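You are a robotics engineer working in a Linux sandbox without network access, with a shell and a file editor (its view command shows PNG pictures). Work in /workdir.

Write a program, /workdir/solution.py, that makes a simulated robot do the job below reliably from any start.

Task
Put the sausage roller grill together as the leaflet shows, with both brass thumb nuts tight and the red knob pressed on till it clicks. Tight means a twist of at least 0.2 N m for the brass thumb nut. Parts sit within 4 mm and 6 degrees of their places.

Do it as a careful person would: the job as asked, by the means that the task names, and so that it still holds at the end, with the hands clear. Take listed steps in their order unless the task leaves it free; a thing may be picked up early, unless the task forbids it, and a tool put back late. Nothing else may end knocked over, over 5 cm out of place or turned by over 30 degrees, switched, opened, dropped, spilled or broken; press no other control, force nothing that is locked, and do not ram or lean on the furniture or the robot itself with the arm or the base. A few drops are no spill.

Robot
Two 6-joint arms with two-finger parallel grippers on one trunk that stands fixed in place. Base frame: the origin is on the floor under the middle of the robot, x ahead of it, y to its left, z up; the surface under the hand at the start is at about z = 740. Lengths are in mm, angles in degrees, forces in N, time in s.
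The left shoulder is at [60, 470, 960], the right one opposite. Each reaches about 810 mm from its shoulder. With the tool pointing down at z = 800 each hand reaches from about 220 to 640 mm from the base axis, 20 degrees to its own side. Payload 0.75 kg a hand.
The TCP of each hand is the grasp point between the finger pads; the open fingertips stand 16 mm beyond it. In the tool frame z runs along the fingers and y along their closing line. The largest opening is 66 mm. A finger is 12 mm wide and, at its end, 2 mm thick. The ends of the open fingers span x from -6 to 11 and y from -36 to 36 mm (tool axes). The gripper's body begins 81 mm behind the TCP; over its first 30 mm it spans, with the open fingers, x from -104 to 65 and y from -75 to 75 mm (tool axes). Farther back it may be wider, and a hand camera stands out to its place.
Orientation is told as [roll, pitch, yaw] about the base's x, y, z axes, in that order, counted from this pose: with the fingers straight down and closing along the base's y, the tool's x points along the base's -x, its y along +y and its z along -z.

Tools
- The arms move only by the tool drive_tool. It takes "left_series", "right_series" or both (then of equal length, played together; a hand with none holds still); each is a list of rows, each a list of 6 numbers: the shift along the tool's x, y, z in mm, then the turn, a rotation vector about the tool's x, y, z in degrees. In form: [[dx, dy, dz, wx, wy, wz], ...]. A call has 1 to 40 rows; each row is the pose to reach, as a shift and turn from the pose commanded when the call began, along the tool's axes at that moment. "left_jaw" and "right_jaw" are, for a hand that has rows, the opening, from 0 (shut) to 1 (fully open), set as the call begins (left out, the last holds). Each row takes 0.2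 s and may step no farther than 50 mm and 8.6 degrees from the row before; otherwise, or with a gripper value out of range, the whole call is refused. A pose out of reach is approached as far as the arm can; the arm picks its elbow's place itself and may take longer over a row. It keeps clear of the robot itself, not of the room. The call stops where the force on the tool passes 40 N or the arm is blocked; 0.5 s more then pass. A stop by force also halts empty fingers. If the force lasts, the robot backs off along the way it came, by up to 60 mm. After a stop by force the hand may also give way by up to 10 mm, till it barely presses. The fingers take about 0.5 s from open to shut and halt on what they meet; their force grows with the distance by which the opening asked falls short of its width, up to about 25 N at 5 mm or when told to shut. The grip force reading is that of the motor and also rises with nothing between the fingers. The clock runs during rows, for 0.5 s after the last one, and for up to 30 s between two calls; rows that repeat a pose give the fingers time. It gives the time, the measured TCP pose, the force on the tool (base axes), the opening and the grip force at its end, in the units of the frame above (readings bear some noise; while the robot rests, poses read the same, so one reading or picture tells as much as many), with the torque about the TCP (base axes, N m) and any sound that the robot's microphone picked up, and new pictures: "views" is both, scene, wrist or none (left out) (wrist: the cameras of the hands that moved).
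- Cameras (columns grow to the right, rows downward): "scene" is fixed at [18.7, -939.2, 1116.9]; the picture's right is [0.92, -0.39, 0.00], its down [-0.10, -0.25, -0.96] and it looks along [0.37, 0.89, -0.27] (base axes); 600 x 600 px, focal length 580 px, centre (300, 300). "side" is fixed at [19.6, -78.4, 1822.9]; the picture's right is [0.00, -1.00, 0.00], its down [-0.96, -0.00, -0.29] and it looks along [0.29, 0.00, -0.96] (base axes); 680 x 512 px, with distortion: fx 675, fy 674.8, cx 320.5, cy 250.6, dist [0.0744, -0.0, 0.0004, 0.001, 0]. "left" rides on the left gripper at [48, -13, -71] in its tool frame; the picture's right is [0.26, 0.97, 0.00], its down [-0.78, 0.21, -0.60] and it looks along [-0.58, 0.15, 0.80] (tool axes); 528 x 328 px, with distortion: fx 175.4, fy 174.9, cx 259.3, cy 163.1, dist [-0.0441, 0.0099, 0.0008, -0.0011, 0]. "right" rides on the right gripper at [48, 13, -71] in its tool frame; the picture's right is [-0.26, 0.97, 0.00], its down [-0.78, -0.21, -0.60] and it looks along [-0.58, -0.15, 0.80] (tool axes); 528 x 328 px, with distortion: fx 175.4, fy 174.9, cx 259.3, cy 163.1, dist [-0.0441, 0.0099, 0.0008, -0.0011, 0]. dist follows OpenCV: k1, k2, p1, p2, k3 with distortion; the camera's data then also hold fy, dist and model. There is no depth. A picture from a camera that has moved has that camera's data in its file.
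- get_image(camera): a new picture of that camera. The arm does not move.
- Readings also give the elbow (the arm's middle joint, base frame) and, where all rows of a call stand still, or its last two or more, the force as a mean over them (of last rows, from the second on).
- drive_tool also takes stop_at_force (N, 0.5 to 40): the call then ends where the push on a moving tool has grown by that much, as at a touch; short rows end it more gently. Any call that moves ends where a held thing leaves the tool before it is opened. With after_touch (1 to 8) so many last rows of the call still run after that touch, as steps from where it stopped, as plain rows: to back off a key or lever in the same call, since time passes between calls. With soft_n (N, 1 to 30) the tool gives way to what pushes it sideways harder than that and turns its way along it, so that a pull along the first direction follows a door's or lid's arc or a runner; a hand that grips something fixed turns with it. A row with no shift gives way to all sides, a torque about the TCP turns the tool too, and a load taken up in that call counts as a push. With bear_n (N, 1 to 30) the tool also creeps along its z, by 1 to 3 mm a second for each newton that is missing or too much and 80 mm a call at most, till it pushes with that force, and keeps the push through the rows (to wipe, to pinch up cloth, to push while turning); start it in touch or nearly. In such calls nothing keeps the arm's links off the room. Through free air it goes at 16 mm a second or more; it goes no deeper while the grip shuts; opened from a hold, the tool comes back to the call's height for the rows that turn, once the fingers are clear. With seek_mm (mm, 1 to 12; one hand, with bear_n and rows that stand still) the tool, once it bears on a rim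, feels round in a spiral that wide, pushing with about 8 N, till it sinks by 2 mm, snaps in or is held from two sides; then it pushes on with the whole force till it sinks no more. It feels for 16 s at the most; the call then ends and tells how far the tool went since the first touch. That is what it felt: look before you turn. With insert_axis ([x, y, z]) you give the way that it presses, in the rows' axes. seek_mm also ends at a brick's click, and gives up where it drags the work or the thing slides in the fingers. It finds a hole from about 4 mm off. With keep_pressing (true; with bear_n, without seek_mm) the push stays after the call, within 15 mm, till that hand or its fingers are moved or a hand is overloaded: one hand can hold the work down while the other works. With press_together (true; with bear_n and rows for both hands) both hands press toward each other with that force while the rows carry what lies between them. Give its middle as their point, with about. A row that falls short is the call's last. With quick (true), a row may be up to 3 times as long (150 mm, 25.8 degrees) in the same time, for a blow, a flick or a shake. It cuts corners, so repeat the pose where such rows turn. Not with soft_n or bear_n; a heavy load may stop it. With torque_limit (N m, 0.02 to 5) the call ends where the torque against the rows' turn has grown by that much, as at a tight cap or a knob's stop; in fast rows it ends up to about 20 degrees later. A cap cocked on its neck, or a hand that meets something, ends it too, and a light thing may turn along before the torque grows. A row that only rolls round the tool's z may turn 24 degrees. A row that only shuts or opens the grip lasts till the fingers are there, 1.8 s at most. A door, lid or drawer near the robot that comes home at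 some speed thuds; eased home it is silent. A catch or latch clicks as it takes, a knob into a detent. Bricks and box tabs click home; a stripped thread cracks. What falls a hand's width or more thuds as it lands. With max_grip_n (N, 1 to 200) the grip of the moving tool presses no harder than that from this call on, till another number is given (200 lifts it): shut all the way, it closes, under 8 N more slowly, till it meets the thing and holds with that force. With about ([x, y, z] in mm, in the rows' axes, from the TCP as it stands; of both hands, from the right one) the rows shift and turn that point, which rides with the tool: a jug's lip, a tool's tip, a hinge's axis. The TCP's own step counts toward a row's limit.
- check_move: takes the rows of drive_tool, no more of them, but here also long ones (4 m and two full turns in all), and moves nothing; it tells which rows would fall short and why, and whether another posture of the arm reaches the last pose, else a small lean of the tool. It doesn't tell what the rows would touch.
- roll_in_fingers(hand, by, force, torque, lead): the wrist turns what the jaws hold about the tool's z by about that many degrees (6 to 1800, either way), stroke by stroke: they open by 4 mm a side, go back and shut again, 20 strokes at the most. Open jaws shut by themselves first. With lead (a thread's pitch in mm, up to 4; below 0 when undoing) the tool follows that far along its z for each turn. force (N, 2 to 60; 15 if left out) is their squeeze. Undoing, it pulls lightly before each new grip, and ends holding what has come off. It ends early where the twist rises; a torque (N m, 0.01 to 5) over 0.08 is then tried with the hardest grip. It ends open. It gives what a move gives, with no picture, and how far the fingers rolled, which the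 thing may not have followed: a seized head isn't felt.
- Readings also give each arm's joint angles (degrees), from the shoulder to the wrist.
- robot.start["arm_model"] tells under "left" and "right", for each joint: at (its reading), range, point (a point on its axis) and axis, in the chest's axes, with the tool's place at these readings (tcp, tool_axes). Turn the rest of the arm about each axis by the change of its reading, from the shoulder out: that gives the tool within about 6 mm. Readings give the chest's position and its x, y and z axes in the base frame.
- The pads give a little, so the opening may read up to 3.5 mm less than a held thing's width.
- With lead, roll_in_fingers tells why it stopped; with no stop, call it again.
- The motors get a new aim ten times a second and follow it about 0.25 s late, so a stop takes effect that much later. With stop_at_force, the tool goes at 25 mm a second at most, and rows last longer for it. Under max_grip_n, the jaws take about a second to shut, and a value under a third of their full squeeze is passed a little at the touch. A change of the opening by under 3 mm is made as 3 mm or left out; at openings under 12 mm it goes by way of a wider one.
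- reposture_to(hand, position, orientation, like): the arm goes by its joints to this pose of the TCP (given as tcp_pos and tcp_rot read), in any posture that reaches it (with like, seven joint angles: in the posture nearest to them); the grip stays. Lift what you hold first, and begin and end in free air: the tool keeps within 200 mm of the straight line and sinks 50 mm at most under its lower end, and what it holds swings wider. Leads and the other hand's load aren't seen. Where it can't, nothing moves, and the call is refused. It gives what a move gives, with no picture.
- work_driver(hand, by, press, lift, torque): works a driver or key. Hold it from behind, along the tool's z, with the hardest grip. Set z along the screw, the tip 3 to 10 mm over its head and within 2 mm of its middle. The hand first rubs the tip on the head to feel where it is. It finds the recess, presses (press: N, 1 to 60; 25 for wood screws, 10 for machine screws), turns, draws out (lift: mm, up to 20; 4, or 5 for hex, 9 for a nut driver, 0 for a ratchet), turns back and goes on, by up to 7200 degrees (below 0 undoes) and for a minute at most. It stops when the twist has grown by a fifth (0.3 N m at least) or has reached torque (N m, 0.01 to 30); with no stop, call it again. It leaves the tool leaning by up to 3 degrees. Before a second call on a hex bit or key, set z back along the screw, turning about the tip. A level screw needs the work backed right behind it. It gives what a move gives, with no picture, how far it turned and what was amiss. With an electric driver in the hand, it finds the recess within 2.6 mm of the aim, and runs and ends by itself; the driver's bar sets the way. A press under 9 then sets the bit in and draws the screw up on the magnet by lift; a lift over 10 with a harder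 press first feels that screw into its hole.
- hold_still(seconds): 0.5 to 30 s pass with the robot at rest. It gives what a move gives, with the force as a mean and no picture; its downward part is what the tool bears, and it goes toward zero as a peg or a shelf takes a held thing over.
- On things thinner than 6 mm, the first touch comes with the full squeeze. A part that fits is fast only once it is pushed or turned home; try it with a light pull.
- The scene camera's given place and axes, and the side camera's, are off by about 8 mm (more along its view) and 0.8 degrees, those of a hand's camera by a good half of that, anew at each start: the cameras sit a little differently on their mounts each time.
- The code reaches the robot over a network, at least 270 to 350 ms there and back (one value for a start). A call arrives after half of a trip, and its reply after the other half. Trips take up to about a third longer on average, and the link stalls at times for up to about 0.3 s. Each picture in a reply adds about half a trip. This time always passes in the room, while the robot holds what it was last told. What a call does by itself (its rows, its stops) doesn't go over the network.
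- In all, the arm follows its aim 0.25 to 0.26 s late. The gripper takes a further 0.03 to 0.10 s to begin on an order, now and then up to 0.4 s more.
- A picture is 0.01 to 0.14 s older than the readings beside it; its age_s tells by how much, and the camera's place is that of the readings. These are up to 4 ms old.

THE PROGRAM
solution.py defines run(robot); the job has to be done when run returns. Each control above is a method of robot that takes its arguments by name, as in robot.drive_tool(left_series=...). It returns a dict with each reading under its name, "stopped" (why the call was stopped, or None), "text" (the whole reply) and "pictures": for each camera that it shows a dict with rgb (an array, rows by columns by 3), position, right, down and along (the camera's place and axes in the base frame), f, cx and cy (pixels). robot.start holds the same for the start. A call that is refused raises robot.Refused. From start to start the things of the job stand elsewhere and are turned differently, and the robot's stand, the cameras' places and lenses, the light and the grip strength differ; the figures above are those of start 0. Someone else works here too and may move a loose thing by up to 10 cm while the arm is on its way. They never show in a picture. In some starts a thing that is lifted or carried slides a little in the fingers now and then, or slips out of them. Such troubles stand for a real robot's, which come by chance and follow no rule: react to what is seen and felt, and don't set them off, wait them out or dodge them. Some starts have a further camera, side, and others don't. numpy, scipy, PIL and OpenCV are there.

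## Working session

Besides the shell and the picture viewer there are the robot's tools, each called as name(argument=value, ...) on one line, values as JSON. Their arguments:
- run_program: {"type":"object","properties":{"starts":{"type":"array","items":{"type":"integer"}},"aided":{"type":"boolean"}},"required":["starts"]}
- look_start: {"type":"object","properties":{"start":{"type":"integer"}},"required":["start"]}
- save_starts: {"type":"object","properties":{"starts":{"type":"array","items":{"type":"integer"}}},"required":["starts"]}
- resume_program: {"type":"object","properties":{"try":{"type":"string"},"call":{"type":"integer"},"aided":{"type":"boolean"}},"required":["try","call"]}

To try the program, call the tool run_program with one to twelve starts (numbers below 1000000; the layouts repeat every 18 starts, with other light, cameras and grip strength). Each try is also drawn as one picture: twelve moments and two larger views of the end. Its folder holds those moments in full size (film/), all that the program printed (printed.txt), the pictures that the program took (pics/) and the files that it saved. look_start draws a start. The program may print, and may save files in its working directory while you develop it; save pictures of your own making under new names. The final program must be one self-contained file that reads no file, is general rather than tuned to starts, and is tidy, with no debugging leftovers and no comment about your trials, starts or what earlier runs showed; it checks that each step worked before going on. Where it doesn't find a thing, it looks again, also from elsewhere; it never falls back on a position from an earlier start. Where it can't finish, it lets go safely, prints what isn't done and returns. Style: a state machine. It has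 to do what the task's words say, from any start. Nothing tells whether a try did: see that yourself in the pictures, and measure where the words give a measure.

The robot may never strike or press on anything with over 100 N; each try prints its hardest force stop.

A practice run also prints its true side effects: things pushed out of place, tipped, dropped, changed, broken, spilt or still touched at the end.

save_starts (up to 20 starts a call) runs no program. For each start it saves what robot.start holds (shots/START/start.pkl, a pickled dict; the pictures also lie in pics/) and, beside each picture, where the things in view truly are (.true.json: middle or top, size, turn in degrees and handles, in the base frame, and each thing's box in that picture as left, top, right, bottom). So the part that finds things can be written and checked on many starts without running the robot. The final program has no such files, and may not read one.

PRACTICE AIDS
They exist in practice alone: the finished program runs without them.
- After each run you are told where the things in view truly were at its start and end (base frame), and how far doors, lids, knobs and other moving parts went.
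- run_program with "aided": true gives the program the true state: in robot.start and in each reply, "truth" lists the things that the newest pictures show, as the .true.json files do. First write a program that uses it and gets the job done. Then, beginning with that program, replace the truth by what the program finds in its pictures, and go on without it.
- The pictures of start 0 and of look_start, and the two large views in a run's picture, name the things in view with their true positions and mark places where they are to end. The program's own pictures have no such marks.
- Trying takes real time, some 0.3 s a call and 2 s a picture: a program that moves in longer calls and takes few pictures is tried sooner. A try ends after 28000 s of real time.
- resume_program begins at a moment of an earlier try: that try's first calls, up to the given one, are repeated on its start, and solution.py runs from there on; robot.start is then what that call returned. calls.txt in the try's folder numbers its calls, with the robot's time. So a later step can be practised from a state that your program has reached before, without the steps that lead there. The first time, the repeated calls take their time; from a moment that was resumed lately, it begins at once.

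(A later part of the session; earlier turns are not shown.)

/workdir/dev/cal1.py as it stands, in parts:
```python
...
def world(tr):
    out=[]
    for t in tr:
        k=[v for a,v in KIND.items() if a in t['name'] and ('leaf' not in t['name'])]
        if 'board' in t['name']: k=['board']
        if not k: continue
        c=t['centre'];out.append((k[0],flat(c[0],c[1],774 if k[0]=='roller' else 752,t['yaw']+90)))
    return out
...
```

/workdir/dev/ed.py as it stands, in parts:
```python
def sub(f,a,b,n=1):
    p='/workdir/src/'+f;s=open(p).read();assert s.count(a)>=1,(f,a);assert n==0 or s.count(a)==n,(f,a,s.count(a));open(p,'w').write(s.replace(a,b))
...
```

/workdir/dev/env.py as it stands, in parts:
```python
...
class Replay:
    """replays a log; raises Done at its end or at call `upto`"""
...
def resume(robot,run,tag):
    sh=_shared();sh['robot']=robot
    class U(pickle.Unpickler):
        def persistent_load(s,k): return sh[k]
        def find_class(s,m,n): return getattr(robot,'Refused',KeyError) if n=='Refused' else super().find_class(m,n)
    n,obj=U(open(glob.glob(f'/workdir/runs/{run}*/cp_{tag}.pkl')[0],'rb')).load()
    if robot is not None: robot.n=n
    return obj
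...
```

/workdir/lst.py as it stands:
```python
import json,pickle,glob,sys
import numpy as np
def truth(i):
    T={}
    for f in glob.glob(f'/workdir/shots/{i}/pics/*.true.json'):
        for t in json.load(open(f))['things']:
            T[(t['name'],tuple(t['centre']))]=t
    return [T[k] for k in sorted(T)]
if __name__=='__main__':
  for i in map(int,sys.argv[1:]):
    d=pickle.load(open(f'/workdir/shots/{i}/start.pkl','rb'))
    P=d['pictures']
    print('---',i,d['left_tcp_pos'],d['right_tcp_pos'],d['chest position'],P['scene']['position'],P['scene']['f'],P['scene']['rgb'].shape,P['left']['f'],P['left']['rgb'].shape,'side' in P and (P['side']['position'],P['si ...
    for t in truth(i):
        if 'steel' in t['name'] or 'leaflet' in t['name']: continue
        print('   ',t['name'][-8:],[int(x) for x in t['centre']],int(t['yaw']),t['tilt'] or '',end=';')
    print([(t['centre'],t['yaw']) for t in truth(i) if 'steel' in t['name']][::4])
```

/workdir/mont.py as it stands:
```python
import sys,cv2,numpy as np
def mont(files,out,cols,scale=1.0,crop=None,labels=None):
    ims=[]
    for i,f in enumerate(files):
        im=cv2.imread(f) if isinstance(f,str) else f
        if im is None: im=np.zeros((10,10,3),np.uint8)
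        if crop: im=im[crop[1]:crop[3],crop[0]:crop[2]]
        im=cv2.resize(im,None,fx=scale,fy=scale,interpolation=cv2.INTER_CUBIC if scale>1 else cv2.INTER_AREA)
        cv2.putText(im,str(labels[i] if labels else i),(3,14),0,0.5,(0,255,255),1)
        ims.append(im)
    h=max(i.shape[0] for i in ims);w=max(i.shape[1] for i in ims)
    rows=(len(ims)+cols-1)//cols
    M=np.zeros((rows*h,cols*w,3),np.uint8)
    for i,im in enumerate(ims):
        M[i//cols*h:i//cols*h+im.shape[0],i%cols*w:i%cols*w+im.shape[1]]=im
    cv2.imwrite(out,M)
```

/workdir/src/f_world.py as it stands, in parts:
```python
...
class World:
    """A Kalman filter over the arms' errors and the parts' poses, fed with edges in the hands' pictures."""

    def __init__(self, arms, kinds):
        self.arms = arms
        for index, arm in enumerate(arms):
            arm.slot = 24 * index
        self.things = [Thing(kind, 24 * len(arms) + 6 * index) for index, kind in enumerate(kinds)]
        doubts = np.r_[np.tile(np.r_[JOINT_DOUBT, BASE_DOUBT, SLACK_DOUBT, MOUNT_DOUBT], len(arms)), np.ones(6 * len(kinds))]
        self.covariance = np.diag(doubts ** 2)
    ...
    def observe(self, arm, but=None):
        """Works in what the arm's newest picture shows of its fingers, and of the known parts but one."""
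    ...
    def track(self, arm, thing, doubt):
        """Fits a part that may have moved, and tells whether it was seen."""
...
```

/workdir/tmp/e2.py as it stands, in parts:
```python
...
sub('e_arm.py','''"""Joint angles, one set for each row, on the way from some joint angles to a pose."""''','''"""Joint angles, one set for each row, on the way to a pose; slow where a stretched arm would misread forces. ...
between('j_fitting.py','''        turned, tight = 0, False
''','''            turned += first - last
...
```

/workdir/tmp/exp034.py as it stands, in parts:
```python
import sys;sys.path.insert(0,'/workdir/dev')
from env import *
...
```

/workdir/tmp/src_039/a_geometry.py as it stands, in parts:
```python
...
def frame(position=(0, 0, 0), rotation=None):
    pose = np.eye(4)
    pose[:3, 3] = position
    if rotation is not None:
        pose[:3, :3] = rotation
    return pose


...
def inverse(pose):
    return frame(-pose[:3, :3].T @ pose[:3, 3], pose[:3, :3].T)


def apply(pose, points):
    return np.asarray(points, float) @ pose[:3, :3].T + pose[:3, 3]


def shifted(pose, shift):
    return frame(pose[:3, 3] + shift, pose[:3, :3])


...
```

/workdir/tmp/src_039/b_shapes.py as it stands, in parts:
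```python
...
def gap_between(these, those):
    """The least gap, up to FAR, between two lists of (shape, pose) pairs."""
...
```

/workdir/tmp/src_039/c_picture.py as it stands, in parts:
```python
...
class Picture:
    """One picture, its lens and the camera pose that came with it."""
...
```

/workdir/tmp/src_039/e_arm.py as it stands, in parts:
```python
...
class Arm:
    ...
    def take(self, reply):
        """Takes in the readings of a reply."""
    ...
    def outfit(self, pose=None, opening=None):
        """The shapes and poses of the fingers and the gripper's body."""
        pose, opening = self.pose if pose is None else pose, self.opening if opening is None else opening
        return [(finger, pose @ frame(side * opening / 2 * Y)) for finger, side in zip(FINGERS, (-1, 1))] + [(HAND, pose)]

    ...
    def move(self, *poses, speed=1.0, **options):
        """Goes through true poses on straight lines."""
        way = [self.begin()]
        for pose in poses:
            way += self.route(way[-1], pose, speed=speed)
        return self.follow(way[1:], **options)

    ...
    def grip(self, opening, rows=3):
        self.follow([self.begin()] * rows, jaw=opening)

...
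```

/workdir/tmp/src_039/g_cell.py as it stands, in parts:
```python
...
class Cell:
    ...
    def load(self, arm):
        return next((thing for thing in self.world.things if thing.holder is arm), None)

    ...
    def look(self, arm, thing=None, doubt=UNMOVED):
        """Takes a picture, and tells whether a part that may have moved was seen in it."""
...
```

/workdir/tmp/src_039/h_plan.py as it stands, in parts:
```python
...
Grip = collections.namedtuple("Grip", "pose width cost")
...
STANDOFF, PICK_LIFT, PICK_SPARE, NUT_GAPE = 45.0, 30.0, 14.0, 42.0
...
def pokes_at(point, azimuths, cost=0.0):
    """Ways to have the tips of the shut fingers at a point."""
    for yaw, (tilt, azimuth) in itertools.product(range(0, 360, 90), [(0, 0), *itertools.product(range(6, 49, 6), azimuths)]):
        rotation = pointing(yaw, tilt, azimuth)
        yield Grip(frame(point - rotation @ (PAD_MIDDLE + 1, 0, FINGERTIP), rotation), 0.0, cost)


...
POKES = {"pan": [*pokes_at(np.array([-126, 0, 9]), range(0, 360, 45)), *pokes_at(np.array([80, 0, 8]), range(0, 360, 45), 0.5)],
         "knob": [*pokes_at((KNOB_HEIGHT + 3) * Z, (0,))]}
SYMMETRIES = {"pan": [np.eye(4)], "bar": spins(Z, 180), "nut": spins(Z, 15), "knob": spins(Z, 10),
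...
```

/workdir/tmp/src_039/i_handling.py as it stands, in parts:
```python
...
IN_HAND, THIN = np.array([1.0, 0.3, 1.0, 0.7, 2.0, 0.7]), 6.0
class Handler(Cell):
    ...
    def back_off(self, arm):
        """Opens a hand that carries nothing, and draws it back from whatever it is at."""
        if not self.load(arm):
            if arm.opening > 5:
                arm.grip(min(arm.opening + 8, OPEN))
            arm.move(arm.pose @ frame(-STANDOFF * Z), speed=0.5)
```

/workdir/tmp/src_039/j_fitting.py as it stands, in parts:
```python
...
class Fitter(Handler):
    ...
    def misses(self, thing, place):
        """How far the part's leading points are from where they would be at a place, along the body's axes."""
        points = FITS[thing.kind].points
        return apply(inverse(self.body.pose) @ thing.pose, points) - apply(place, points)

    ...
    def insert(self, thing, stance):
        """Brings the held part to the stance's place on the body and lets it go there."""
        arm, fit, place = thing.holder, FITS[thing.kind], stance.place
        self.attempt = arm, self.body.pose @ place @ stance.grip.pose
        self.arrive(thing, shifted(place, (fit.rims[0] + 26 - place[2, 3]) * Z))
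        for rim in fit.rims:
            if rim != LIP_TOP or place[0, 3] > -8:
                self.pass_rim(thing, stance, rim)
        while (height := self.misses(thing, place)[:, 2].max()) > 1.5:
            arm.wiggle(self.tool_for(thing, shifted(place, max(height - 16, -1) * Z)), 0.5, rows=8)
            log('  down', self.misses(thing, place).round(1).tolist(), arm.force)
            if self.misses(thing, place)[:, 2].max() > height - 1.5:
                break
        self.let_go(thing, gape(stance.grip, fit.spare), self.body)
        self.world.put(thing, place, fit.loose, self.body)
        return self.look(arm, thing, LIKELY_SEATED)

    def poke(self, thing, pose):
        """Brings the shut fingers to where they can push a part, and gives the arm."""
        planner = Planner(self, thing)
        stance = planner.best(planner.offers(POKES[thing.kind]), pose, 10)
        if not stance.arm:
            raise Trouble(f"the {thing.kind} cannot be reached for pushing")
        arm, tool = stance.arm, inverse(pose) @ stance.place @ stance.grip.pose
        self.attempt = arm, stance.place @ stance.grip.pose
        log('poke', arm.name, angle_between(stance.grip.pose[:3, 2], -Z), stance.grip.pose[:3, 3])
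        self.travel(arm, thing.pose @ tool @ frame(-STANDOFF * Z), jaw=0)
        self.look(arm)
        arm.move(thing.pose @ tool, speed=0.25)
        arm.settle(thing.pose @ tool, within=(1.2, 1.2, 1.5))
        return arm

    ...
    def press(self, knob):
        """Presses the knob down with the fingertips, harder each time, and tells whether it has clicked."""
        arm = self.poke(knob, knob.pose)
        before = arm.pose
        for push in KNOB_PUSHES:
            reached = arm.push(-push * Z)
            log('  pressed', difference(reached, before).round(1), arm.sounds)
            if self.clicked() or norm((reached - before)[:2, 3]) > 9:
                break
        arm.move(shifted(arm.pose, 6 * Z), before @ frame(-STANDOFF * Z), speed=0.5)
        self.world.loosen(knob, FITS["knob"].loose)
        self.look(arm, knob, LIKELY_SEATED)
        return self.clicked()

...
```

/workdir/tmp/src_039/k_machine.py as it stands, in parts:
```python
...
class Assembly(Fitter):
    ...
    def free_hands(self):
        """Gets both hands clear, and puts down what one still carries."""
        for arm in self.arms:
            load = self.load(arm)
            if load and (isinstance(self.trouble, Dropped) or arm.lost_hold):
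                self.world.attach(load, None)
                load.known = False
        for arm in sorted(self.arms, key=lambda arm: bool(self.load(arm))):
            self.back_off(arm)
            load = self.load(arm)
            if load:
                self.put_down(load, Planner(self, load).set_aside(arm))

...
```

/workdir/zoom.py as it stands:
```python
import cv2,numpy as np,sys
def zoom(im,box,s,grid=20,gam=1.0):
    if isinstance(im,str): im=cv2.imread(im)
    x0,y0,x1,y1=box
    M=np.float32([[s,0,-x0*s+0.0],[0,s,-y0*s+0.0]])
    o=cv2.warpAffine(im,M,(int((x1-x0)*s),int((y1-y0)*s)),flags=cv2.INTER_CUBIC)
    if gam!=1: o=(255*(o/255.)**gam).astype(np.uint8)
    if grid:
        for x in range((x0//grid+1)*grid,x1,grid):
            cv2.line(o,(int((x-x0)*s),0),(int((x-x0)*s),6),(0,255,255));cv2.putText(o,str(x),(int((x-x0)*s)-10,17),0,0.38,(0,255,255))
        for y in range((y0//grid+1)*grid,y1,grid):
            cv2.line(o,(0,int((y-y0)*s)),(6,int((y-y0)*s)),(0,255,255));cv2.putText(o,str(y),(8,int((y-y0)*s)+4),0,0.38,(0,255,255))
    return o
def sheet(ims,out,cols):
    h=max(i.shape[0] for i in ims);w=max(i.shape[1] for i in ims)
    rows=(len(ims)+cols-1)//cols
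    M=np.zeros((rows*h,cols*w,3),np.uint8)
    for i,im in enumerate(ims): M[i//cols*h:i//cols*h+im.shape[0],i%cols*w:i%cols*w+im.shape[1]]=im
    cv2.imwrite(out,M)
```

```bash
cd /workdir; export OMP_NUM_THREADS=1 OPENBLAS_NUM_THREADS=1; cat > dev/t63.py <<'E'
from env import *
run,tag=sys.argv[1:3];a,b=map(int,sys.argv[3:5])
R=Replay(run);A=resume(R,run,tag);K=A.thing
for i in range(R.n+1,b+1):
    n,k,r=R.L[i]
    if n=='get_image': continue
    for arm in A.arms: arm.take(r)
    if i<a: continue
    arm=A.left if 'left_series' in k else A.right
    loc=inverse(K.pose)@arm.pose
    tips=apply(loc,np.array([(-1,0,16),(8.6,0,16)]))
    gaps={t.kind+str(j):round(gap_between(arm.outfit(),[(t.shape,t.pose)]),1) for j,t in enumerate(A.world.things) if t.kind in('body','bar','nut','knob','roller')}
    gaps={k:v for k,v in gaps.items() if v<12}
    print(i,len(k[arm.name+'_series']),tips.round(1).tolist(),gaps,arm.force,arm.joints.round(0),bool(r['stopped']))
E
cd dev; python t63.py 040_start11714 theknobin 589 633; python t63.py 040_start9910 theknobin 1015 1024
```

```text
589 12 [[-14.3, 5.2, 71.4], [-22.9, 6.8, 67.5]] {} [0.4 0.3 3.5] [ 40.  53. -42. -14.  58.  36.] False
591 6 [[4.3, -2.0, 25.6], [-4.3, -0.5, 21.7]] {'body2': np.float64(9.8), 'bar5': np.float64(3.4), 'knob6': np.float64(0.2), 'nut7': np.float64(2.0)} [-10.7  -8.4   2.7] [ 39.  60. -45. -15.  54.  36.] False
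592 2 [[5.6, -2.0, 25.7], [-3.0, -0.5, 21.8]] {'body2': np.float64(11.1), 'bar5': np.float64(4.4), 'knob6': np.float64(0.3), 'nut7': np.float64(2.4)} [-9.7 -9.5  2.2] [ 39.  60. -46. -15.  54.  36.] False
593 2 [[4.9, -1.7, 25.6], [-3.7, -0.2, 21.7]] {'body2': np.float64(10.3), 'bar5': np.float64(3.7), 'knob6': np.float64(0.1), 'nut7': np.float64(2.5)} [12.5  9.1 -1.6] [ 39.  60. -45. -15.  54.  36.] False
594 13 [[3.0, -2.4, 23.9], [-5.6, -0.6, 20.2]] {'body2': np.float64(9.2), 'bar5': np.float64(2.8), 'knob6': np.float64(-1.4), 'nut7': np.float64(0.8)} [12.4  6.8 20.1] [ 38.  60. -45. -12.  55.  36.] False
595 4 [[3.9, 0.1, 26.8], [-4.8, 1.5, 22.9]] {'body2': np.float64(9.6), 'bar5': np.float64(4.0), 'knob6': np.float64(1.4), 'nut7': np.float64(3.6)} [ 4.8  3.  -1.5] [ 39.  60. -45. -14.  54.  35.] False
596 13 [[1.4, -0.0, 23.7], [-7.3, 1.9, 20.1]] {'body2': np.float64(7.5), 'bar5': np.float64(1.7), 'knob6': np.float64(-1.5), 'nut7': np.float64(1.4)} [11.9  5.4 25.1] [ 38.  60. -46. -11.  55.  36.] False
597 4 [[3.1, 0.2, 26.6], [-5.6, 1.7, 22.7]] {'body2': np.float64(9.5), 'bar5': np.float64(3.4), 'knob6': np.float64(1.2), 'nut7': np.float64(3.6)} [ 4.8  3.3 -2.3] [ 39.  60. -45. -14.  55.  36.] False
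598 13 [[-0.6, -0.9, 23.4], [-9.3, 1.2, 20.0]] {'body2': np.float64(7.4), 'bar5': np.float64(0.4), 'knob6': np.float64(-1.7), 'nut7': np.float64(0.7)} [12.4  6.  31.9] [ 38.  60. -45. -10.  56.  35.] False
599 4 [[4.2, -0.2, 27.4], [-4.4, 1.2, 23.5]] {'body2': np.float64(10.1), 'bar5': np.float64(4.3), 'knob6': np.float64(2.0), 'nut7': np.float64(3.3)} [ 3.3  1.7 -1.6] [ 39.  60. -45. -14.  54.  35.] False
600 4 [[-14.4, 2.2, 62.0], [-23.1, 3.8, 58.1]] {'bar5': np.float64(7.6)} [10.8  9.2 -1.4] [ 40.  54. -41. -15.  57.  36.] False
602 3 [[-50.3, 592.3, 206.9], [-58.1, 597.9, 206.8]] {} [ 1.6 -0.1  0.1] [-10.  -7.  11.   2.  85.   6.] False
603 3 [[-48.5, 591.8, 248.6], [-56.3, 597.4, 248.6]] {} [-5.3  0.8 -5.1] [-10.  -6.   3.   2.  93.   7.] False
604 3 [[-31.5, 6.1, 102.1], [-40.1, 7.7, 98.2]] {} [10.8  9.1 -0.6] [ 41.  48. -39. -15.  61.  37.] False
605 7 [[-119.1, 41.7, 220.5], [-128.6, 42.5, 219.3]] {} [ 2.1  1.9 -2.8] [ 43.  43. -55.  -2.  95.  29.] False
607 13 [[-5.8, -17.1, 102.7], [-15.0, -16.1, 100.3]] {} [5.2 2.7 3.1] [ 34.  59. -61.  -0.  77.  20.] False
609 12 [[-8.6, -1.5, 71.4], [-17.1, -4.7, 68.4]] {} [1.2 0.  2.5] [ 35.  57. -50.   2.  65.  -6.] False
611 6 [[3.3, 0.3, 24.2], [-5.4, -2.7, 21.4]] {'body2': np.float64(9.1), 'bar5': np.float64(3.2), 'knob6': np.float64(-0.2), 'nut7': np.float64(4.0)} [-12.1  -7.5   2.7] [ 34.  64. -54.   2.  63.  -5.] False
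612 2 [[5.9, 0.8, 24.5], [-2.8, -2.3, 21.5]] {'body2': np.float64(11.3), 'bar5': np.float64(3.8), 'knob6': np.float64(0.0), 'nut7': np.float64(5.6)} [0.7 0.5 2.4] [ 34.  64. -54.   2.  63.  -5.] False
613 2 [[4.9, 0.9, 24.4], [-3.7, -2.2, 21.5]] {'body2': np.float64(10.3), 'bar5': np.float64(3.7), 'knob6': np.float64(0.0), 'nut7': np.float64(5.5)} [6.  5.1 0.6] [ 34.  64. -54.   2.  63.  -6.] False
614 13 [[2.8, 0.1, 23.2], [-5.8, -3.1, 20.4]] {'body2': np.float64(8.2), 'bar5': np.float64(2.7), 'knob6': np.float64(-1.1), 'nut7': np.float64(3.9)} [ 3.   2.6 17.5] [ 35.  64. -54.   1.  63.  -6.] False
615 4 [[3.4, 1.2, 25.0], [-5.2, -2.0, 22.1]] {'body2': np.float64(8.9), 'bar5': np.float64(2.9), 'knob6': np.float64(0.6), 'nut7': np.float64(4.5)} [ 3.2  1.8 -1.8] [ 35.  64. -54.   2.  63.  -6.] False
616 13 [[1.7, 0.8, 23.1], [-6.9, -2.4, 20.4]] {'body2': np.float64(7.4), 'bar5': np.float64(2.0), 'knob6': np.float64(-1.1), 'nut7': np.float64(3.3)} [-1.7 -0.8 24.2] [ 35.  64. -54.   2.  64.  -6.] False
617 4 [[4.2, 1.4, 25.3], [-4.4, -1.7, 22.4]] {'body2': np.float64(9.6), 'bar5': np.float64(3.7), 'knob6': np.float64(0.9), 'nut7': np.float64(5.1)} [-2.8 -1.7 -4. ] [ 35.  64. -54.   2.  63.  -6.] False
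618 13 [[2.9, -0.2, 24.3], [-5.7, -3.4, 21.4]] {'body2': np.float64(8.6), 'bar5': np.float64(3.2), 'knob6': np.float64(-0.1), 'nut7': np.float64(4.1)} [3.9 2.5 3.9] [ 35.  64. -54.   1.  63.  -6.] True
619 3 [[-47.3, 590.8, 250.6], [-55.1, 596.4, 250.6]] {} [-2.5 -0.6 -0.9] [-9. -6.  2.  2. 94.  7.] False
620 3 [[-48.7, 592.0, 293.1], [-56.5, 597.6, 293.1]] {} [-4.3  2.2 -5.5] [-10.  -5.  -7.   2. 102.   7.] False
621 3 [[-7.9, -2.4, 72.6], [-16.5, -5.6, 69.7]] {} [13.2  9.6 -0.7] [ 35.  57. -51.   1.  66.  -6.] False
622 12 [[-118.0, 44.4, 221.5], [-127.5, 45.2, 220.4]] {} [ 1.3  0.6 -3.4] [ 43.  44. -58.  -0.  97.  29.] False
624 14 [[-5.1, -19.9, 104.2], [-14.3, -18.9, 101.8]] {} [3.  1.7 3.2] [ 34.  59. -61.  -1.  76.  20.] False
626 36 [[-12.4, -5.2, 108.2], [-12.2, -14.8, 108.2]] {} [ 3.8  4.3 -2.8] [ 37.  58. -60.  -5.  76. -73.] False
627 26 [[-18.6, 5.3, 67.2], [-9.6, 3.7, 70.1]] {} [2.  1.1 3. ] [  39.   58.  -51.   -9.   68. -148.] False
629 6 [[-3.6, 0.9, 21.8], [5.4, -0.6, 24.7]] {'body2': np.float64(9.4), 'bar5': np.float64(2.9), 'knob6': np.float64(0.3), 'nut7': np.float64(3.2)} [-8.2 -6.3  4.4] [  38.   64.  -54.   -9.   64. -149.] False
630 13 [[-4.5, 0.7, 19.7], [4.5, -1.0, 22.4]] {'body2': np.float64(9.0), 'bar5': np.float64(2.4), 'knob6': np.float64(-1.9), 'nut7': np.float64(2.0)} [ 0.1 -1.8 17.8] [  38.   64.  -54.   -7.   65. -149.] False
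631 4 [[-2.6, -0.5, 21.6], [6.4, -2.0, 24.5]] {'body2': np.float64(9.9), 'bar5': np.float64(4.2), 'knob6': np.float64(0.1), 'nut7': np.float64(2.3)} [ 0.9 -0.6 -2.1] [  38.   64.  -54.   -9.   64. -149.] False
632 4 [[-16.8, 3.4, 59.7], [-7.7, 1.9, 62.6]] {} [13.2 10.5 -1.1] [  39.   58.  -51.   -9.   67. -149.] False
1015 18 [[-32.1, -15.2, 59.2], [-35.4, -6.2, 59.3]] {} [0.8 0.1 2.5] [-48.  56. -34.  36.  24.  42.] False
1017 6 [[5.3, -7.0, 23.1], [2.1, 2.0, 23.1]] {'body2': np.float64(8.9), 'bar5': np.float64(8.3), 'knob6': np.float64(0.1)} [-8.2  9.7  2.7] [-47.  68. -50.  29.  27.  50.] False
1018 2 [[1.4, -5.1, 23.2], [-1.9, 3.9, 23.2]] {'body2': np.float64(9.0), 'bar5': np.float64(9.3), 'knob6': np.float64(0.3)} [ 11.2 -13.4  -2.6] [-47.  67. -49.  29.  27.  50.] False
1019 13 [[-3.6, -5.6, 20.5], [-7.2, 3.3, 20.2]] {'body2': np.float64(8.9), 'bar5': np.float64(10.9), 'knob6': np.float64(-2.7)} [ 7.7 -5.5 17.2] [-47.  67. -49.  26.  29.  50.] False
1020 4 [[-3.2, -5.8, 20.9], [-6.6, 3.2, 21.0]] {'body2': np.float64(9.1), 'bar5': np.float64(9.2), 'knob6': np.float64(-2.0)} [-11.8  14.1  -4.3] [-47.  67. -48.  29.  28.  49.] False
1021 4 [[-13.5, -7.2, 20.6], [-16.9, 1.7, 20.7]] {'body2': np.float64(8.4), 'bar5': np.float64(9.6), 'knob6': np.float64(-1.0)} [-23.7  24.5   7.7] [-47.  64. -43.  31.  27.  47.] True
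1022 3 [[-38.4, -15.6, 33.6], [-41.8, -6.6, 33.6]] {} [  8.6 -10.2  -4. ] [-48.  58. -33.  35.  24.  42.] False
1023 3 [[135.8, -469.2, 210.3], [131.8, -477.9, 210.2]] {} [ 0.7 -0.4  0.8] [10. -6. 11.  3. 85. -7.] False
1024 3 [[136.7, -467.3, 251.4], [132.6, -476.0, 251.3]] {} [-6.1 -0.8 -3.9] [10. -5.  2.  3. 94. -7.] False
```

```bash
cd /workdir; export OMP_NUM_THREADS=1 OPENBLAS_NUM_THREADS=1; sed -n 47,87p runs/040_start9910/log.txt | cut -c1-170; cat > dev/t64.py <<'E'
from env import *
run='040_start9910'
R=Replay(run)
pics=[i for i in range(70,87) if R.L[i][0]=='get_image'];print(pics)
for scale in (1,3.5):
  for p in pics[-2:]:
    A=resume(R,run,'trouble86');P=A.thing
    for i in range(60,p+1):
        n,k,r=R.L[i]
        if n=='get_image': arm=getattr(A,k['camera']);arm.picture=Picture(r['pictures'][arm.name])
        else:
            for a in A.arms: a.take(r)
    A.world.put(P,A.stance.place,np.multiply(FITS['pan'].loose,(scale,1,1,1,1,1)),A.body)
    A.world.observe(arm,P)
    print(scale,p,A.world.track(arm,P,LIKELY_SEATED),A.misses(P,A.stance.place).round(1).tolist(),A.stance.place[:3,3])
E
cd dev; python t64.py
```

```text
== fit the pan 154.9 call 63
      track pan 0 0.73/52 16.2 [ 0.9 -0.1  1.   0.  -0.3 -0.1]
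      track pan 1 0.74/51 16.5 [ 1.9 -0.   1.1  0.1 -1.2 -0.4]
      settle [ 3.7 -3.3 -0.8 -0.  -0.4 -0.6] [1.5 0.9 1.1] 
      settle [-0.5 -1.  -1.5 -0.2  0.3 -0.2] [-10.2  -8.5  -3.3] 
      settle [ 0.1 -0.6 -1.1 -0.1  0.2  0.2] [-0.6 -1.3 -7. ] 
      track pan 0 0.73/50 16.3 [ 0.4 -0.   0.1  0.1 -0.5 -0.2]
      track pan 1 0.74/51 16.9 [ 1.1 -0.   0.1  0.1 -1.  -0.4]
  steer [[0.3, 0.2, -1.5], [0.3, 1.5, -1.0], [-0.8, 1.5, -1.8], [-0.7, 0.2, -2.3]] 0.72/52
      settle [-0.1 -1.7 -1.4  0.3  0.1  0.4] [-0.6 -1.3 -7. ] 
      settle [-0.  -0.7  1.5  0.1 -0.2 -0.2] [-10.3  -8.7  -3.2] 
      settle [-0.6 -0.3 -0.7  0.   0.1  0.3] [-9.3 -6.7 -2.3] 
      track pan 0 0.70/51 15.1 [ 0.5 -0.1  0.4  0.1  0.1 -0.1]
      track pan 1 0.74/49 16.6 [ 0.6 -0.1  0.5  0.3  0.9 -0.2]
  steer [[0.9, -0.2, -1.7], [0.9, 1.1, -1.5], [-0.2, 1.1, -1.3], [-0.2, -0.2, -1.5]] 0.68/53
      track pan 0 0.74/51 14.6 [ 0.6 -0.   1.3 -0.1 -3.  -0. ]
      track pan 1 0.76/50 17.5 [ 0.9 -0.1  1.7 -0.  -4.5 -0.2]
  lowered [[-0.1, -1.6, -2.2], [-0.1, -3.7, -2.7], [1.6, -4.0, -12.5], [1.7, -1.9, -12.1]] [-5.9 -3.2  1.8]
      track pan 0 0.70/48 12.0 [-0.4 -0.  -0.2  0.  -3.2 -0.2]
      track pan 1 0.78/50 17.9 [-1.1 -0.   0.2 -0.1 -5.8 -0.2]
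  lowered [[0.0, 2.5, -5.8], [-0.0, 6.3, -5.4], [-3.0, 4.8, -26.7], [-3.0, 1.0, -27.0]] [-6.2 -6.  -1.4]
  down [[-7.5, 5.4, 43.1], [-7.5, 5.8, 41.7], [-7.8, 5.8, 41.9], [-7.8, 5.4, 43.3]] [-12.  -13.2  -0.8]
  down [[-7.9, 7.2, 31.0], [-7.9, 5.8, 30.3], [-6.8, 5.8, 31.0], [-6.8, 7.2, 31.7]] [ 0.4 -5.3  4.1]
  down [[-6.0, 7.6, 11.0], [-6.0, 5.7, 11.6], [-4.5, 5.7, 13.3], [-4.5, 7.6, 12.6]] [ -6.5 -13.1   2.9]
  down [[-6.9, 6.8, 1.4], [-6.9, 5.0, 0.2], [-5.4, 5.0, 0.4], [-5.4, 6.8, 1.7]] [ 3.9 -6.6 10.9]
  down [[-6.9, 7.2, 0.1], [-6.9, 4.9, -0.2], [-5.1, 4.9, 1.1], [-5.1, 7.2, 1.4]] [ -6.9 -18.6   7.5]
      ODD roller 0.33/42
      track pan 0 0.22/54 None [0. 0. 0. 0. 0. 0.]
      track pan 1 0.67/58 14.8 [ 1.6  0.5 -6.6  1.8 -0.1 -0.3]
  released True [[1.3, 1.0, -9.2], [1.3, 0.1, -8.8], [2.0, -0.0, -4.0], [2.0, 0.9, -4.4]]
      track pan 0 0.52/35 2.5 [ 1.9  1.   1.7 -0.3 -0.9  0.4]
      track pan 1 0.68/40 9.7 [ 1.7 -4.1 -3.8  1.3 -1.2 -0.8]
  confirmed [[3.7, 1.2, -8.6], [3.7, 1.7, -5.3], [3.2, 1.6, -1.3], [3.3, 1.1, -4.6]]
TROUBLE in fit: the pan is not in its place
checkpoint trouble86 call 86
== recover the pan 202.6 call 86
      track body 0 0.57/173 35.1 [-0.   0.5  0.   0.   0.   0. ]
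      track body 1 0.56/182 35.3 [-0.1  0.4  0.1  0.   0.   0. ]
      track pan 0 0.69/37 9.7 [ 0.8  0.2  0.3 -0.1 -0.2  0.2]
      track pan 1 0.78/34 12.7 [ 1.7  0.  -1.  -0.6 -0.6  0.5]
== fetch the pan 213.1 call 94
[72, 74, 76, 84, 86]
1 84 True [[1.4, 0.9, -8.6], [1.4, 0.2, -8.3], [1.9, 0.2, -3.9], [1.9, 0.8, -4.2]] [-43.   32.5  46. ]
1 86 True [[6.4, 0.4, -8.6], [6.2, 4.6, 0.5], [2.9, 4.5, -2.3], [3.1, 0.3, -11.3]] [-43.   32.5  46. ]
3.5 84 True [[13.4, 0.8, -0.0], [13.4, 0.7, -0.1], [13.4, 0.7, 0.0], [13.4, 0.8, 0.1]] [-43.   32.5  46. ]
3.5 86 True [[10.7, 0.8, 0.0], [10.7, 0.7, 0.0], [10.8, 0.7, 0.0], [10.8, 0.8, -0.0]] [-43.   32.5  46. ]
8 11.3 [ 7.2  2.7 -3.6 -0.1 -1.6  0.9]
```

```bash
cd /workdir; export OMP_NUM_THREADS=1 OPENBLAS_NUM_THREADS=1; cat > tmp/e1.py <<'E'
import sys;sys.path.insert(0,'/workdir/dev')
from ed import *
sub('j_fitting.py','''        self.world.put(thing, place, fit.loose, self.body)
        return self.look(arm, thing, LIKELY_SEATED)''','''        self.world.put(thing, place, np.multiply(fit.loose, 4 if arm.gripped < THIN else 1), self.body)
        return self.look(arm, thing, LIKELY_SEATED)''')
sub('j_fitting.py','''        arm = self.poke(knob, knob.pose)
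''','''        arm = self.poke(knob, shifted(knob.pose, -4 * Z))
''')
sub('j_fitting.py','''        arm.move(shifted(arm.pose, 6 * Z), before @ frame(-STANDOFF * Z), speed=0.5)
''','''        self.back_off(arm)
''')
sub('j_fitting.py','''        """Brings the shut fingers to where they can push a part, and gives the arm."""''','''        """Brings the shut fingers to where they can push a part on to a pose, and gives the arm."""''')
sub('i_handling.py','''        """Opens a hand that carries nothing, and draws it back from whatever it is at."""
        if not self.load(arm):
            if arm.opening > 5:
                arm.grip(min(arm.opening + 8, OPEN))
            arm.move(arm.pose @ frame(-STANDOFF * Z), speed=0.5)''','''        """Opens a hand that carries nothing, lifts it off whatever it may rest on, and only then draws it back."""
        if not self.load(arm):
            if arm.opening > 5:
                arm.grip(min(arm.opening + 8, OPEN))
            above = shifted(arm.pose, 10 * Z)
            arm.move(above, speed=0.1)
            arm.move(above @ frame(-STANDOFF * Z), speed=0.5)''')
sub('h_plan.py','''    """Ways to have the tips of the shut fingers at a point."""''','''    """Ways to have the lowest corner of the shut fingers at a point."""''')
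sub('h_plan.py','''        yield Grip(frame(point - rotation @ (PAD_MIDDLE + 1, 0, FINGERTIP), rotation), 0.0, cost)''','''        corner = np.array([PAD_MIDDLE + 1, 0, FINGERTIP]) - (4.8, 2, 0) * np.clip(20 * rotation[2], -1, 1)
        yield Grip(frame(point - rotation @ corner, rotation), 0.0, cost)''')
sub('h_plan.py','(KNOB_HEIGHT + 3) * Z','(KNOB_HEIGHT + 2) * Z')
E
python tmp/e1.py; cat dev/t7.py; cat runs/039_start11714/printed.txt; cat dev/calls.py; grep -n "pointing" src/a_geometry.py -A6 | head -20
```

```text
# offline planning on true layouts
from env import *
from lst import truth
def fake(s):
    class R: start=pickle.load(open(f'/workdir/shots/{s}/start.pkl','rb'))
    C=Cell(R);W=C.world;tr=truth(s);used=set()
    for t in W.things:
        c=[x for x in tr if {'roller':'steel'}.get(t.kind,t.kind) in x['name'] and id(x) not in used][0];used.add(id(c))
        P=flat(*c['centre'][:2],752,c['yaw']+90)
        if t.kind=='pan': P=P@frame(11.8*X)
        if t.kind=='roller': P=P@frame(21.5*Z)
        if t.kind=='nut' and c['tilt']: P=W.lying('nut',*c['centre'][:2],turn({2:-60,3:-90,7:0,16:-90}[s]*Z)@turn(c['tilt']*X))
        W.put(t,P,np.ones(6))
    return C
def desc(st):
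    if st is None: return '.'
    T=st.place@st.grip.pose
    return f"{st.arm.name[0]}{angle_between(T[:3,2],-Z):.0f}"
if __name__=='__main__':
  for s in map(int,sys.argv[1:]):
    C=fake(s);W=C.world;B=C.body.pose;out=f'{s}:';t0=time.time()
    slots=sorted(SLOTS,key=lambda x:-x*np.sign(B[:2,0]@(1,.5)))
    jobs=[(W.all('pan')[0],[(0,(-2.5,32.5,46)),(1.5,(-11,32.5,46)),(2.5,(-43,32.5,46))],70,6)]+[(r,[(0,(x,32.5,83.5))],42,4) for r,x in zip(W.all('roller'),slots)]+[(b,[(0,(0,y,108))],32,8) for b,y in zip(W.all('bar'),WALLS)]+[(b,[(0,(-90,y,126))],14,8) for b,y in zip(W.all('nut'),WALLS)]+[(W.all('knob')[0],[(0,(-45.3,-95,63)),(2,(-45.3,-95,69))],18,7)]
    for t,gs,lift,spare in jobs:
        P=Planner(C,t)
        try:
            out+=f' {t.kind[:2]}:'
            for _ in range(3):
                pl=P.plan([(c,B@frame(g)) for c,g in gs],lift,spare,3+8*_);out+='>'.join(map(desc,pl))
                if pl[-1]: break
                W.put(t,pl[1].place,np.ones(6))
            if t.kind in('pan','knob'): out+=f'{(inverse(B)@pl[-1].place)[(0,2)[t.kind=="knob"],3]:+.0f}w{pl[-1].grip.width:.0f}c{pl[-1].grip.cost:.0f}'
        except (Trouble,TypeError): out+="NONE"
        g=gs[0][1]
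        if t.kind in POKES: st=P.best(P.offers(POKES[t.kind]),B@frame(g),10);out+='!'+(desc(st) if st.arm else 'NONE')
        if t.kind=='nut': g=(*g[:2],118.5);a,gr,hi,lo=P.strokes(B@frame(g));out+=f'@{a.name[0]}{angle_between(gr.pose[:3,2],-Z):.0f}/{hi-lo}'
        W.put(t,B@frame(g),np.ones(6))
    print(out,round(time.time()-t0),flush=True)
Done: the pan
Done: roller 1
Done: roller 2
Done: roller 3
Done: roller 4
Done: roller 5
Trouble in fit: the bar lies too badly in the fingers
Trouble in fit: the bar would not go in
Trouble in fetch: the bar has been moved
Trouble in fit: bar 1 is not in its place
Done: bar 1
Trouble in fetch: no way was found to bring bar 2 to its place
Trouble in fetch: no way was found to bring bar 2 to its place
Trouble in fetch: no way was found to bring bar 2 to its place
Trouble in fetch: no way was found to bring bar 2 to its place
Trouble in fetch: no way was found to bring bar 2 to its place
Trouble in fetch: no way was found to bring bar 2 to its place
Trouble in fetch: no way was found to bring bar 2 to its place
Trouble in fetch: no way was found to bring bar 2 to its place
Not done: bar 2, nut 1, nut 2, the knob
# usage: calls.py run from to  -> readings per call
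from env import *
L=load(glob.glob(f'/workdir/runs/{sys.argv[1]}*/log.pkl')[0])
class R: start=L[0][2]
arms={h:Arm(R,h,[]) for h in('left','right')}
f=lambda v,n=1:' '.join(f'{x:.{n}f}' for x in v)
for i in range(int(sys.argv[2]),int(sys.argv[3])+1):
    n,k,r=L[i]
    if n=='get_image': print(i,'pic',k['camera']);continue
    h='left' if 'left_series' in k else 'right';A=arms[h];A.take(r);rows=k[h+'_series']
    print(i,h[0],len(rows),'row',f(rows[-1]),'| p',f(A.reading[:3,3]),'| q',f(A.joints),'| F',f(A.force),'| w',A.opening,{a:b for a,b in k.items() if 'series' not in a and 'jaw' not in a} or '',(r['stopped'] or '')[:70])
104:def pointing(yaw, tilt=0.0, azimuth=0.0):
105-    """A tool that points down with some yaw, and then leans so that its tip swings toward an azimuth."""
106-    return turn(tilt * heading(azimuth - 90)) @ turn(yaw * Z) @ DOWN
```

```bash
cd /workdir; export OMP_NUM_THREADS=1 OPENBLAS_NUM_THREADS=1; sed -i 's/st=P.best(P.offers(POKES\[t.kind\]),B@frame(g),10)/st=P.best(P.offers(POKES[t.kind]),B@frame(g)@frame(-4*Z*(t.kind=="knob")),10)/' dev/t7.py; cat dev/pp.py; ls runs/039_start11714/pics | grep png | sed 's/.png//' | awk -F_ '$1>270 && $1<460' | tr '\n' ' '; sed -n '270,300p' runs/039_start11714/calls.txt | cut -c1-150; cd dev; (python t7.py 0 10 11 14 1 2 3 4 5 > ../tmp/t7a.txt 2>&1 &) 
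```

```text
# pp.py run cols scale picnumber...  (program pictures of a built run; next picture at or after each number)
import sys,glob,re;sys.path.insert(0,'/workdir')
from mont import mont
fs=sorted(glob.glob(f'/workdir/runs/{sys.argv[1]}*/pics/*.png'),key=lambda f:int(f.split('/')[-1].split('_')[0]));num=[int(f.split('/')[-1].split('_')[0]) for f in fs]
sel=[]
for a in sys.argv[4:]:
    if '-' in a: lo,hi=map(int,a.split('-'));sel+=[i for i,n in enumerate(num) if lo<=n<=hi]
    else: sel.append(next(i for i,n in enumerate(num) if n>=int(a)))
mont([fs[i] for i in sel],'/workdir/tmp/a.png',int(sys.argv[2]),float(sys.argv[3]),labels=[fs[i].split('/')[-1][:-4] for i in sel])
273_right 275_right 281_right 284_right 286_right 290_right 292_right 295_right 298_right 300_right 306_right 311_right 316_right 318_right 321_right 326_right 331_right 333_right 335_right 338_right 340_right 344_right 347_right 349_right 351_right 354_right 359_right 361_right 363_right 370_right 374_right 377_right 379_right 384_right 386_right 388_right 395_right 401_right 404_right 406_right 408_right 415_right 420_right 423_right 425_right 430_right 435_right 437_right 439_right 441_right 448_right 450_right 452_right 454_right 458_right 270 537.2 s get_image
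271 538.8 s drive_tool
272 540.0 s drive_tool
273 541.2 s drive_tool
274 542.5 s drive_tool
275 542.8 s get_image
276 548.9 s drive_tool
277 549.2 s get_image
278 555.1 s drive_tool
279 555.5 s get_image
280 557.6 s drive_tool
281 559.2 s drive_tool
282 560.7 s drive_tool
283 568.5 s drive_tool
284 568.8 s get_image
285 571.1 s drive_tool
286 572.4 s drive_tool
287 574.5 s drive_tool
288 575.9 s drive_tool
289 576.2 s get_image
290 580.1 s drive_tool
291 580.5 s get_image
292 583.5 s drive_tool
293 583.9 s get_image
294 591.8 s drive_tool
295 592.2 s get_image
296 594.0 s drive_tool
297 594.3 s get_image
298 596.0 s drive_tool
299 597.8 s drive_tool
300 599.2 s drive_tool
```

```bash
cd /workdir/dev; python pp.py 039_start11714 4 0.75 290-380
```

```text
(no output)
```

View /workdir/tmp/a.png

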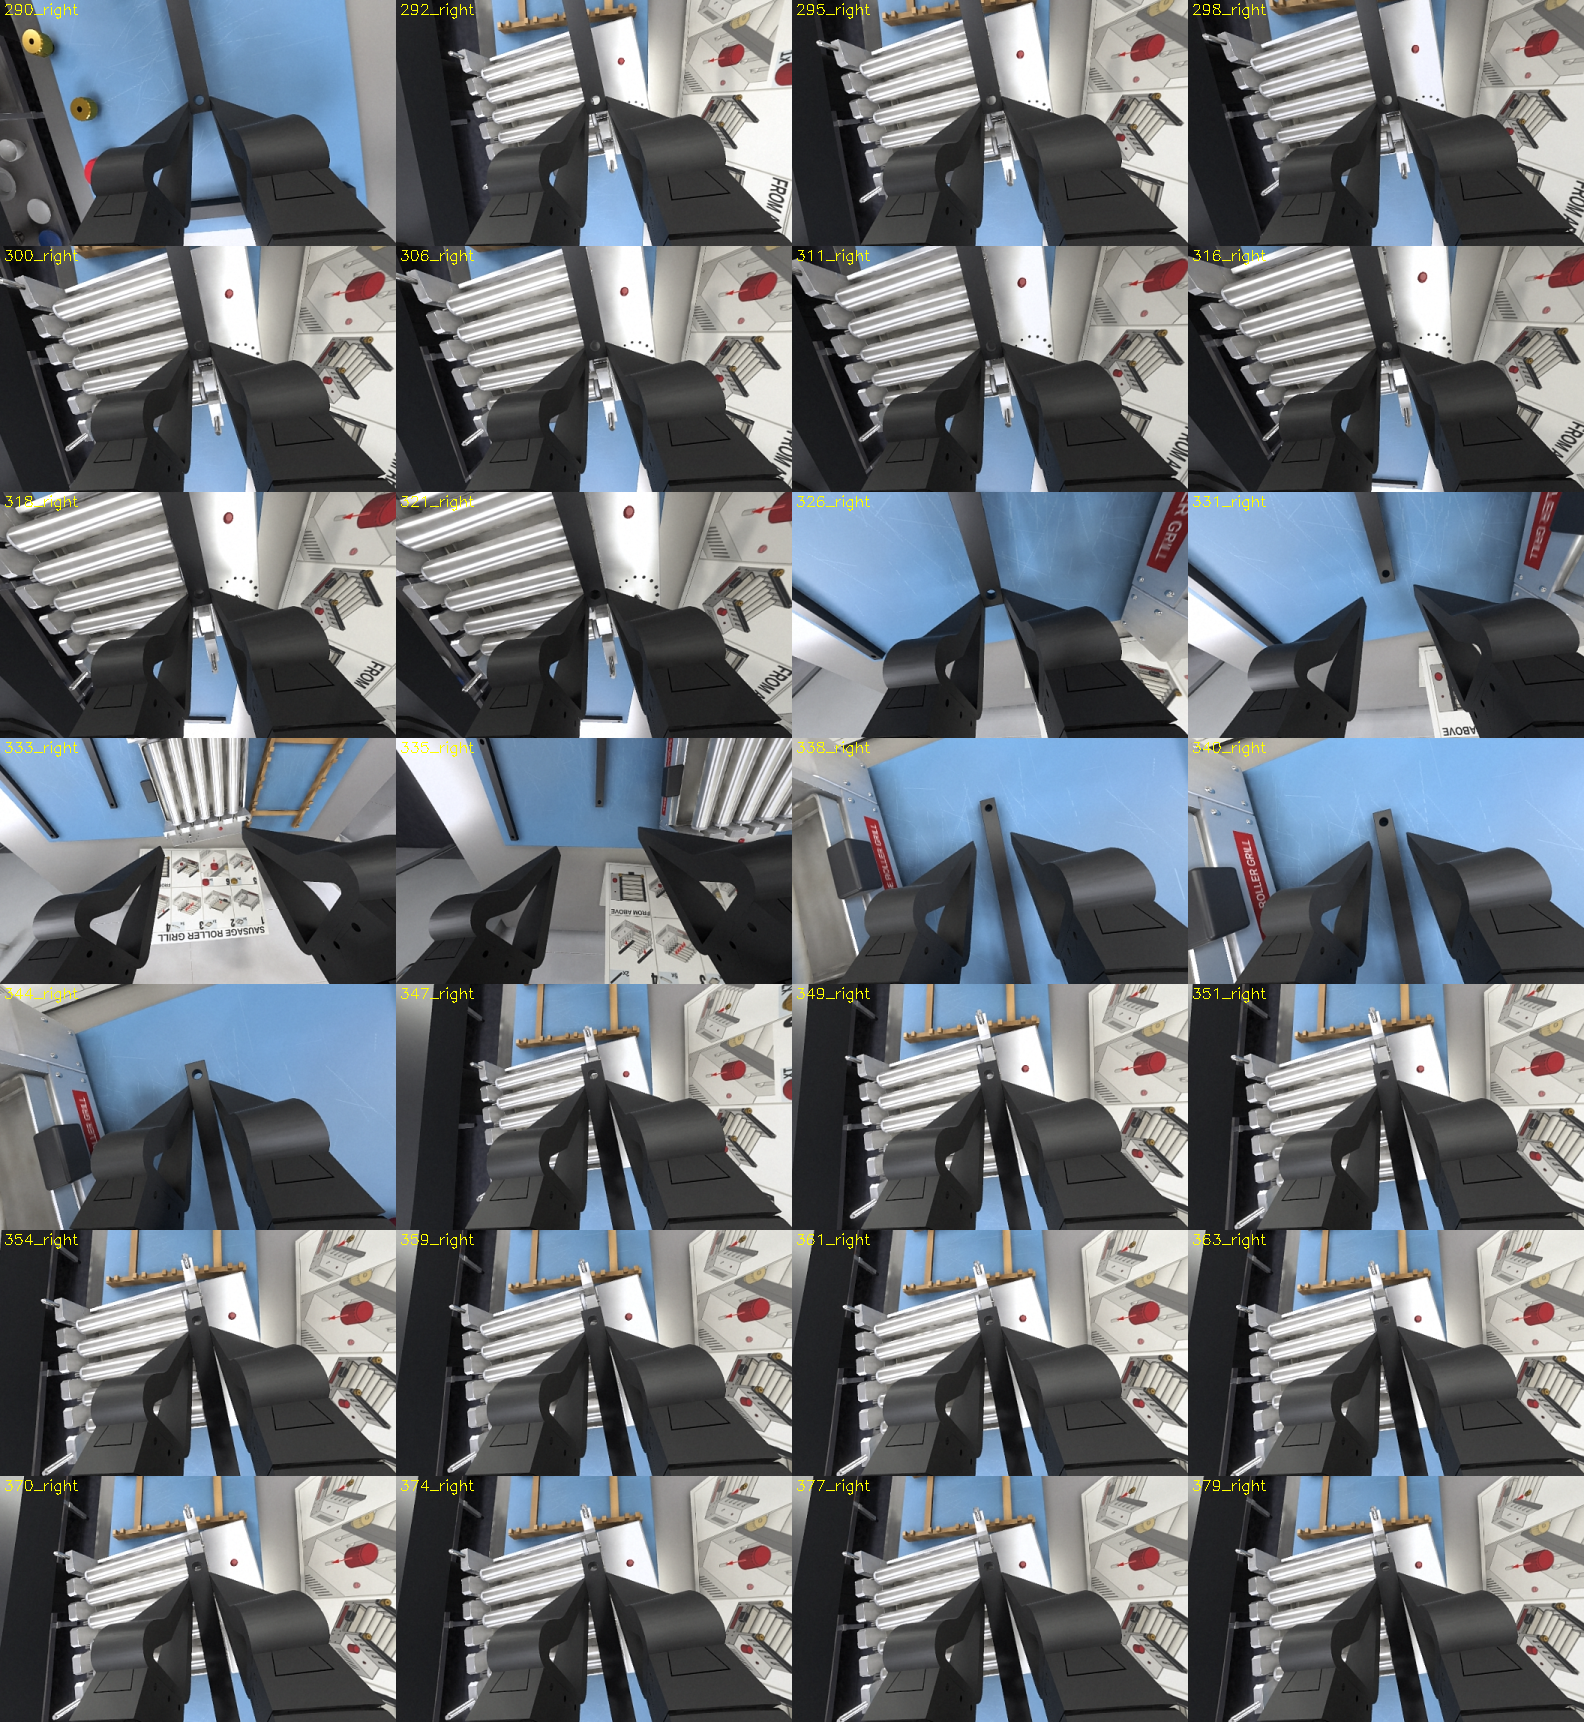

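```bash
cd /workdir/dev; python pp.py 039_start11714 3 1.0 281 284 286 430 435 437 439 441 448; grep -i "bar" ../runs/039_start11714/*.json 2>/dev/null | head; ls ../runs/039_start11714/
```

```text
calls.txt
film
film.png
pics
printed.txt
solution.py
```

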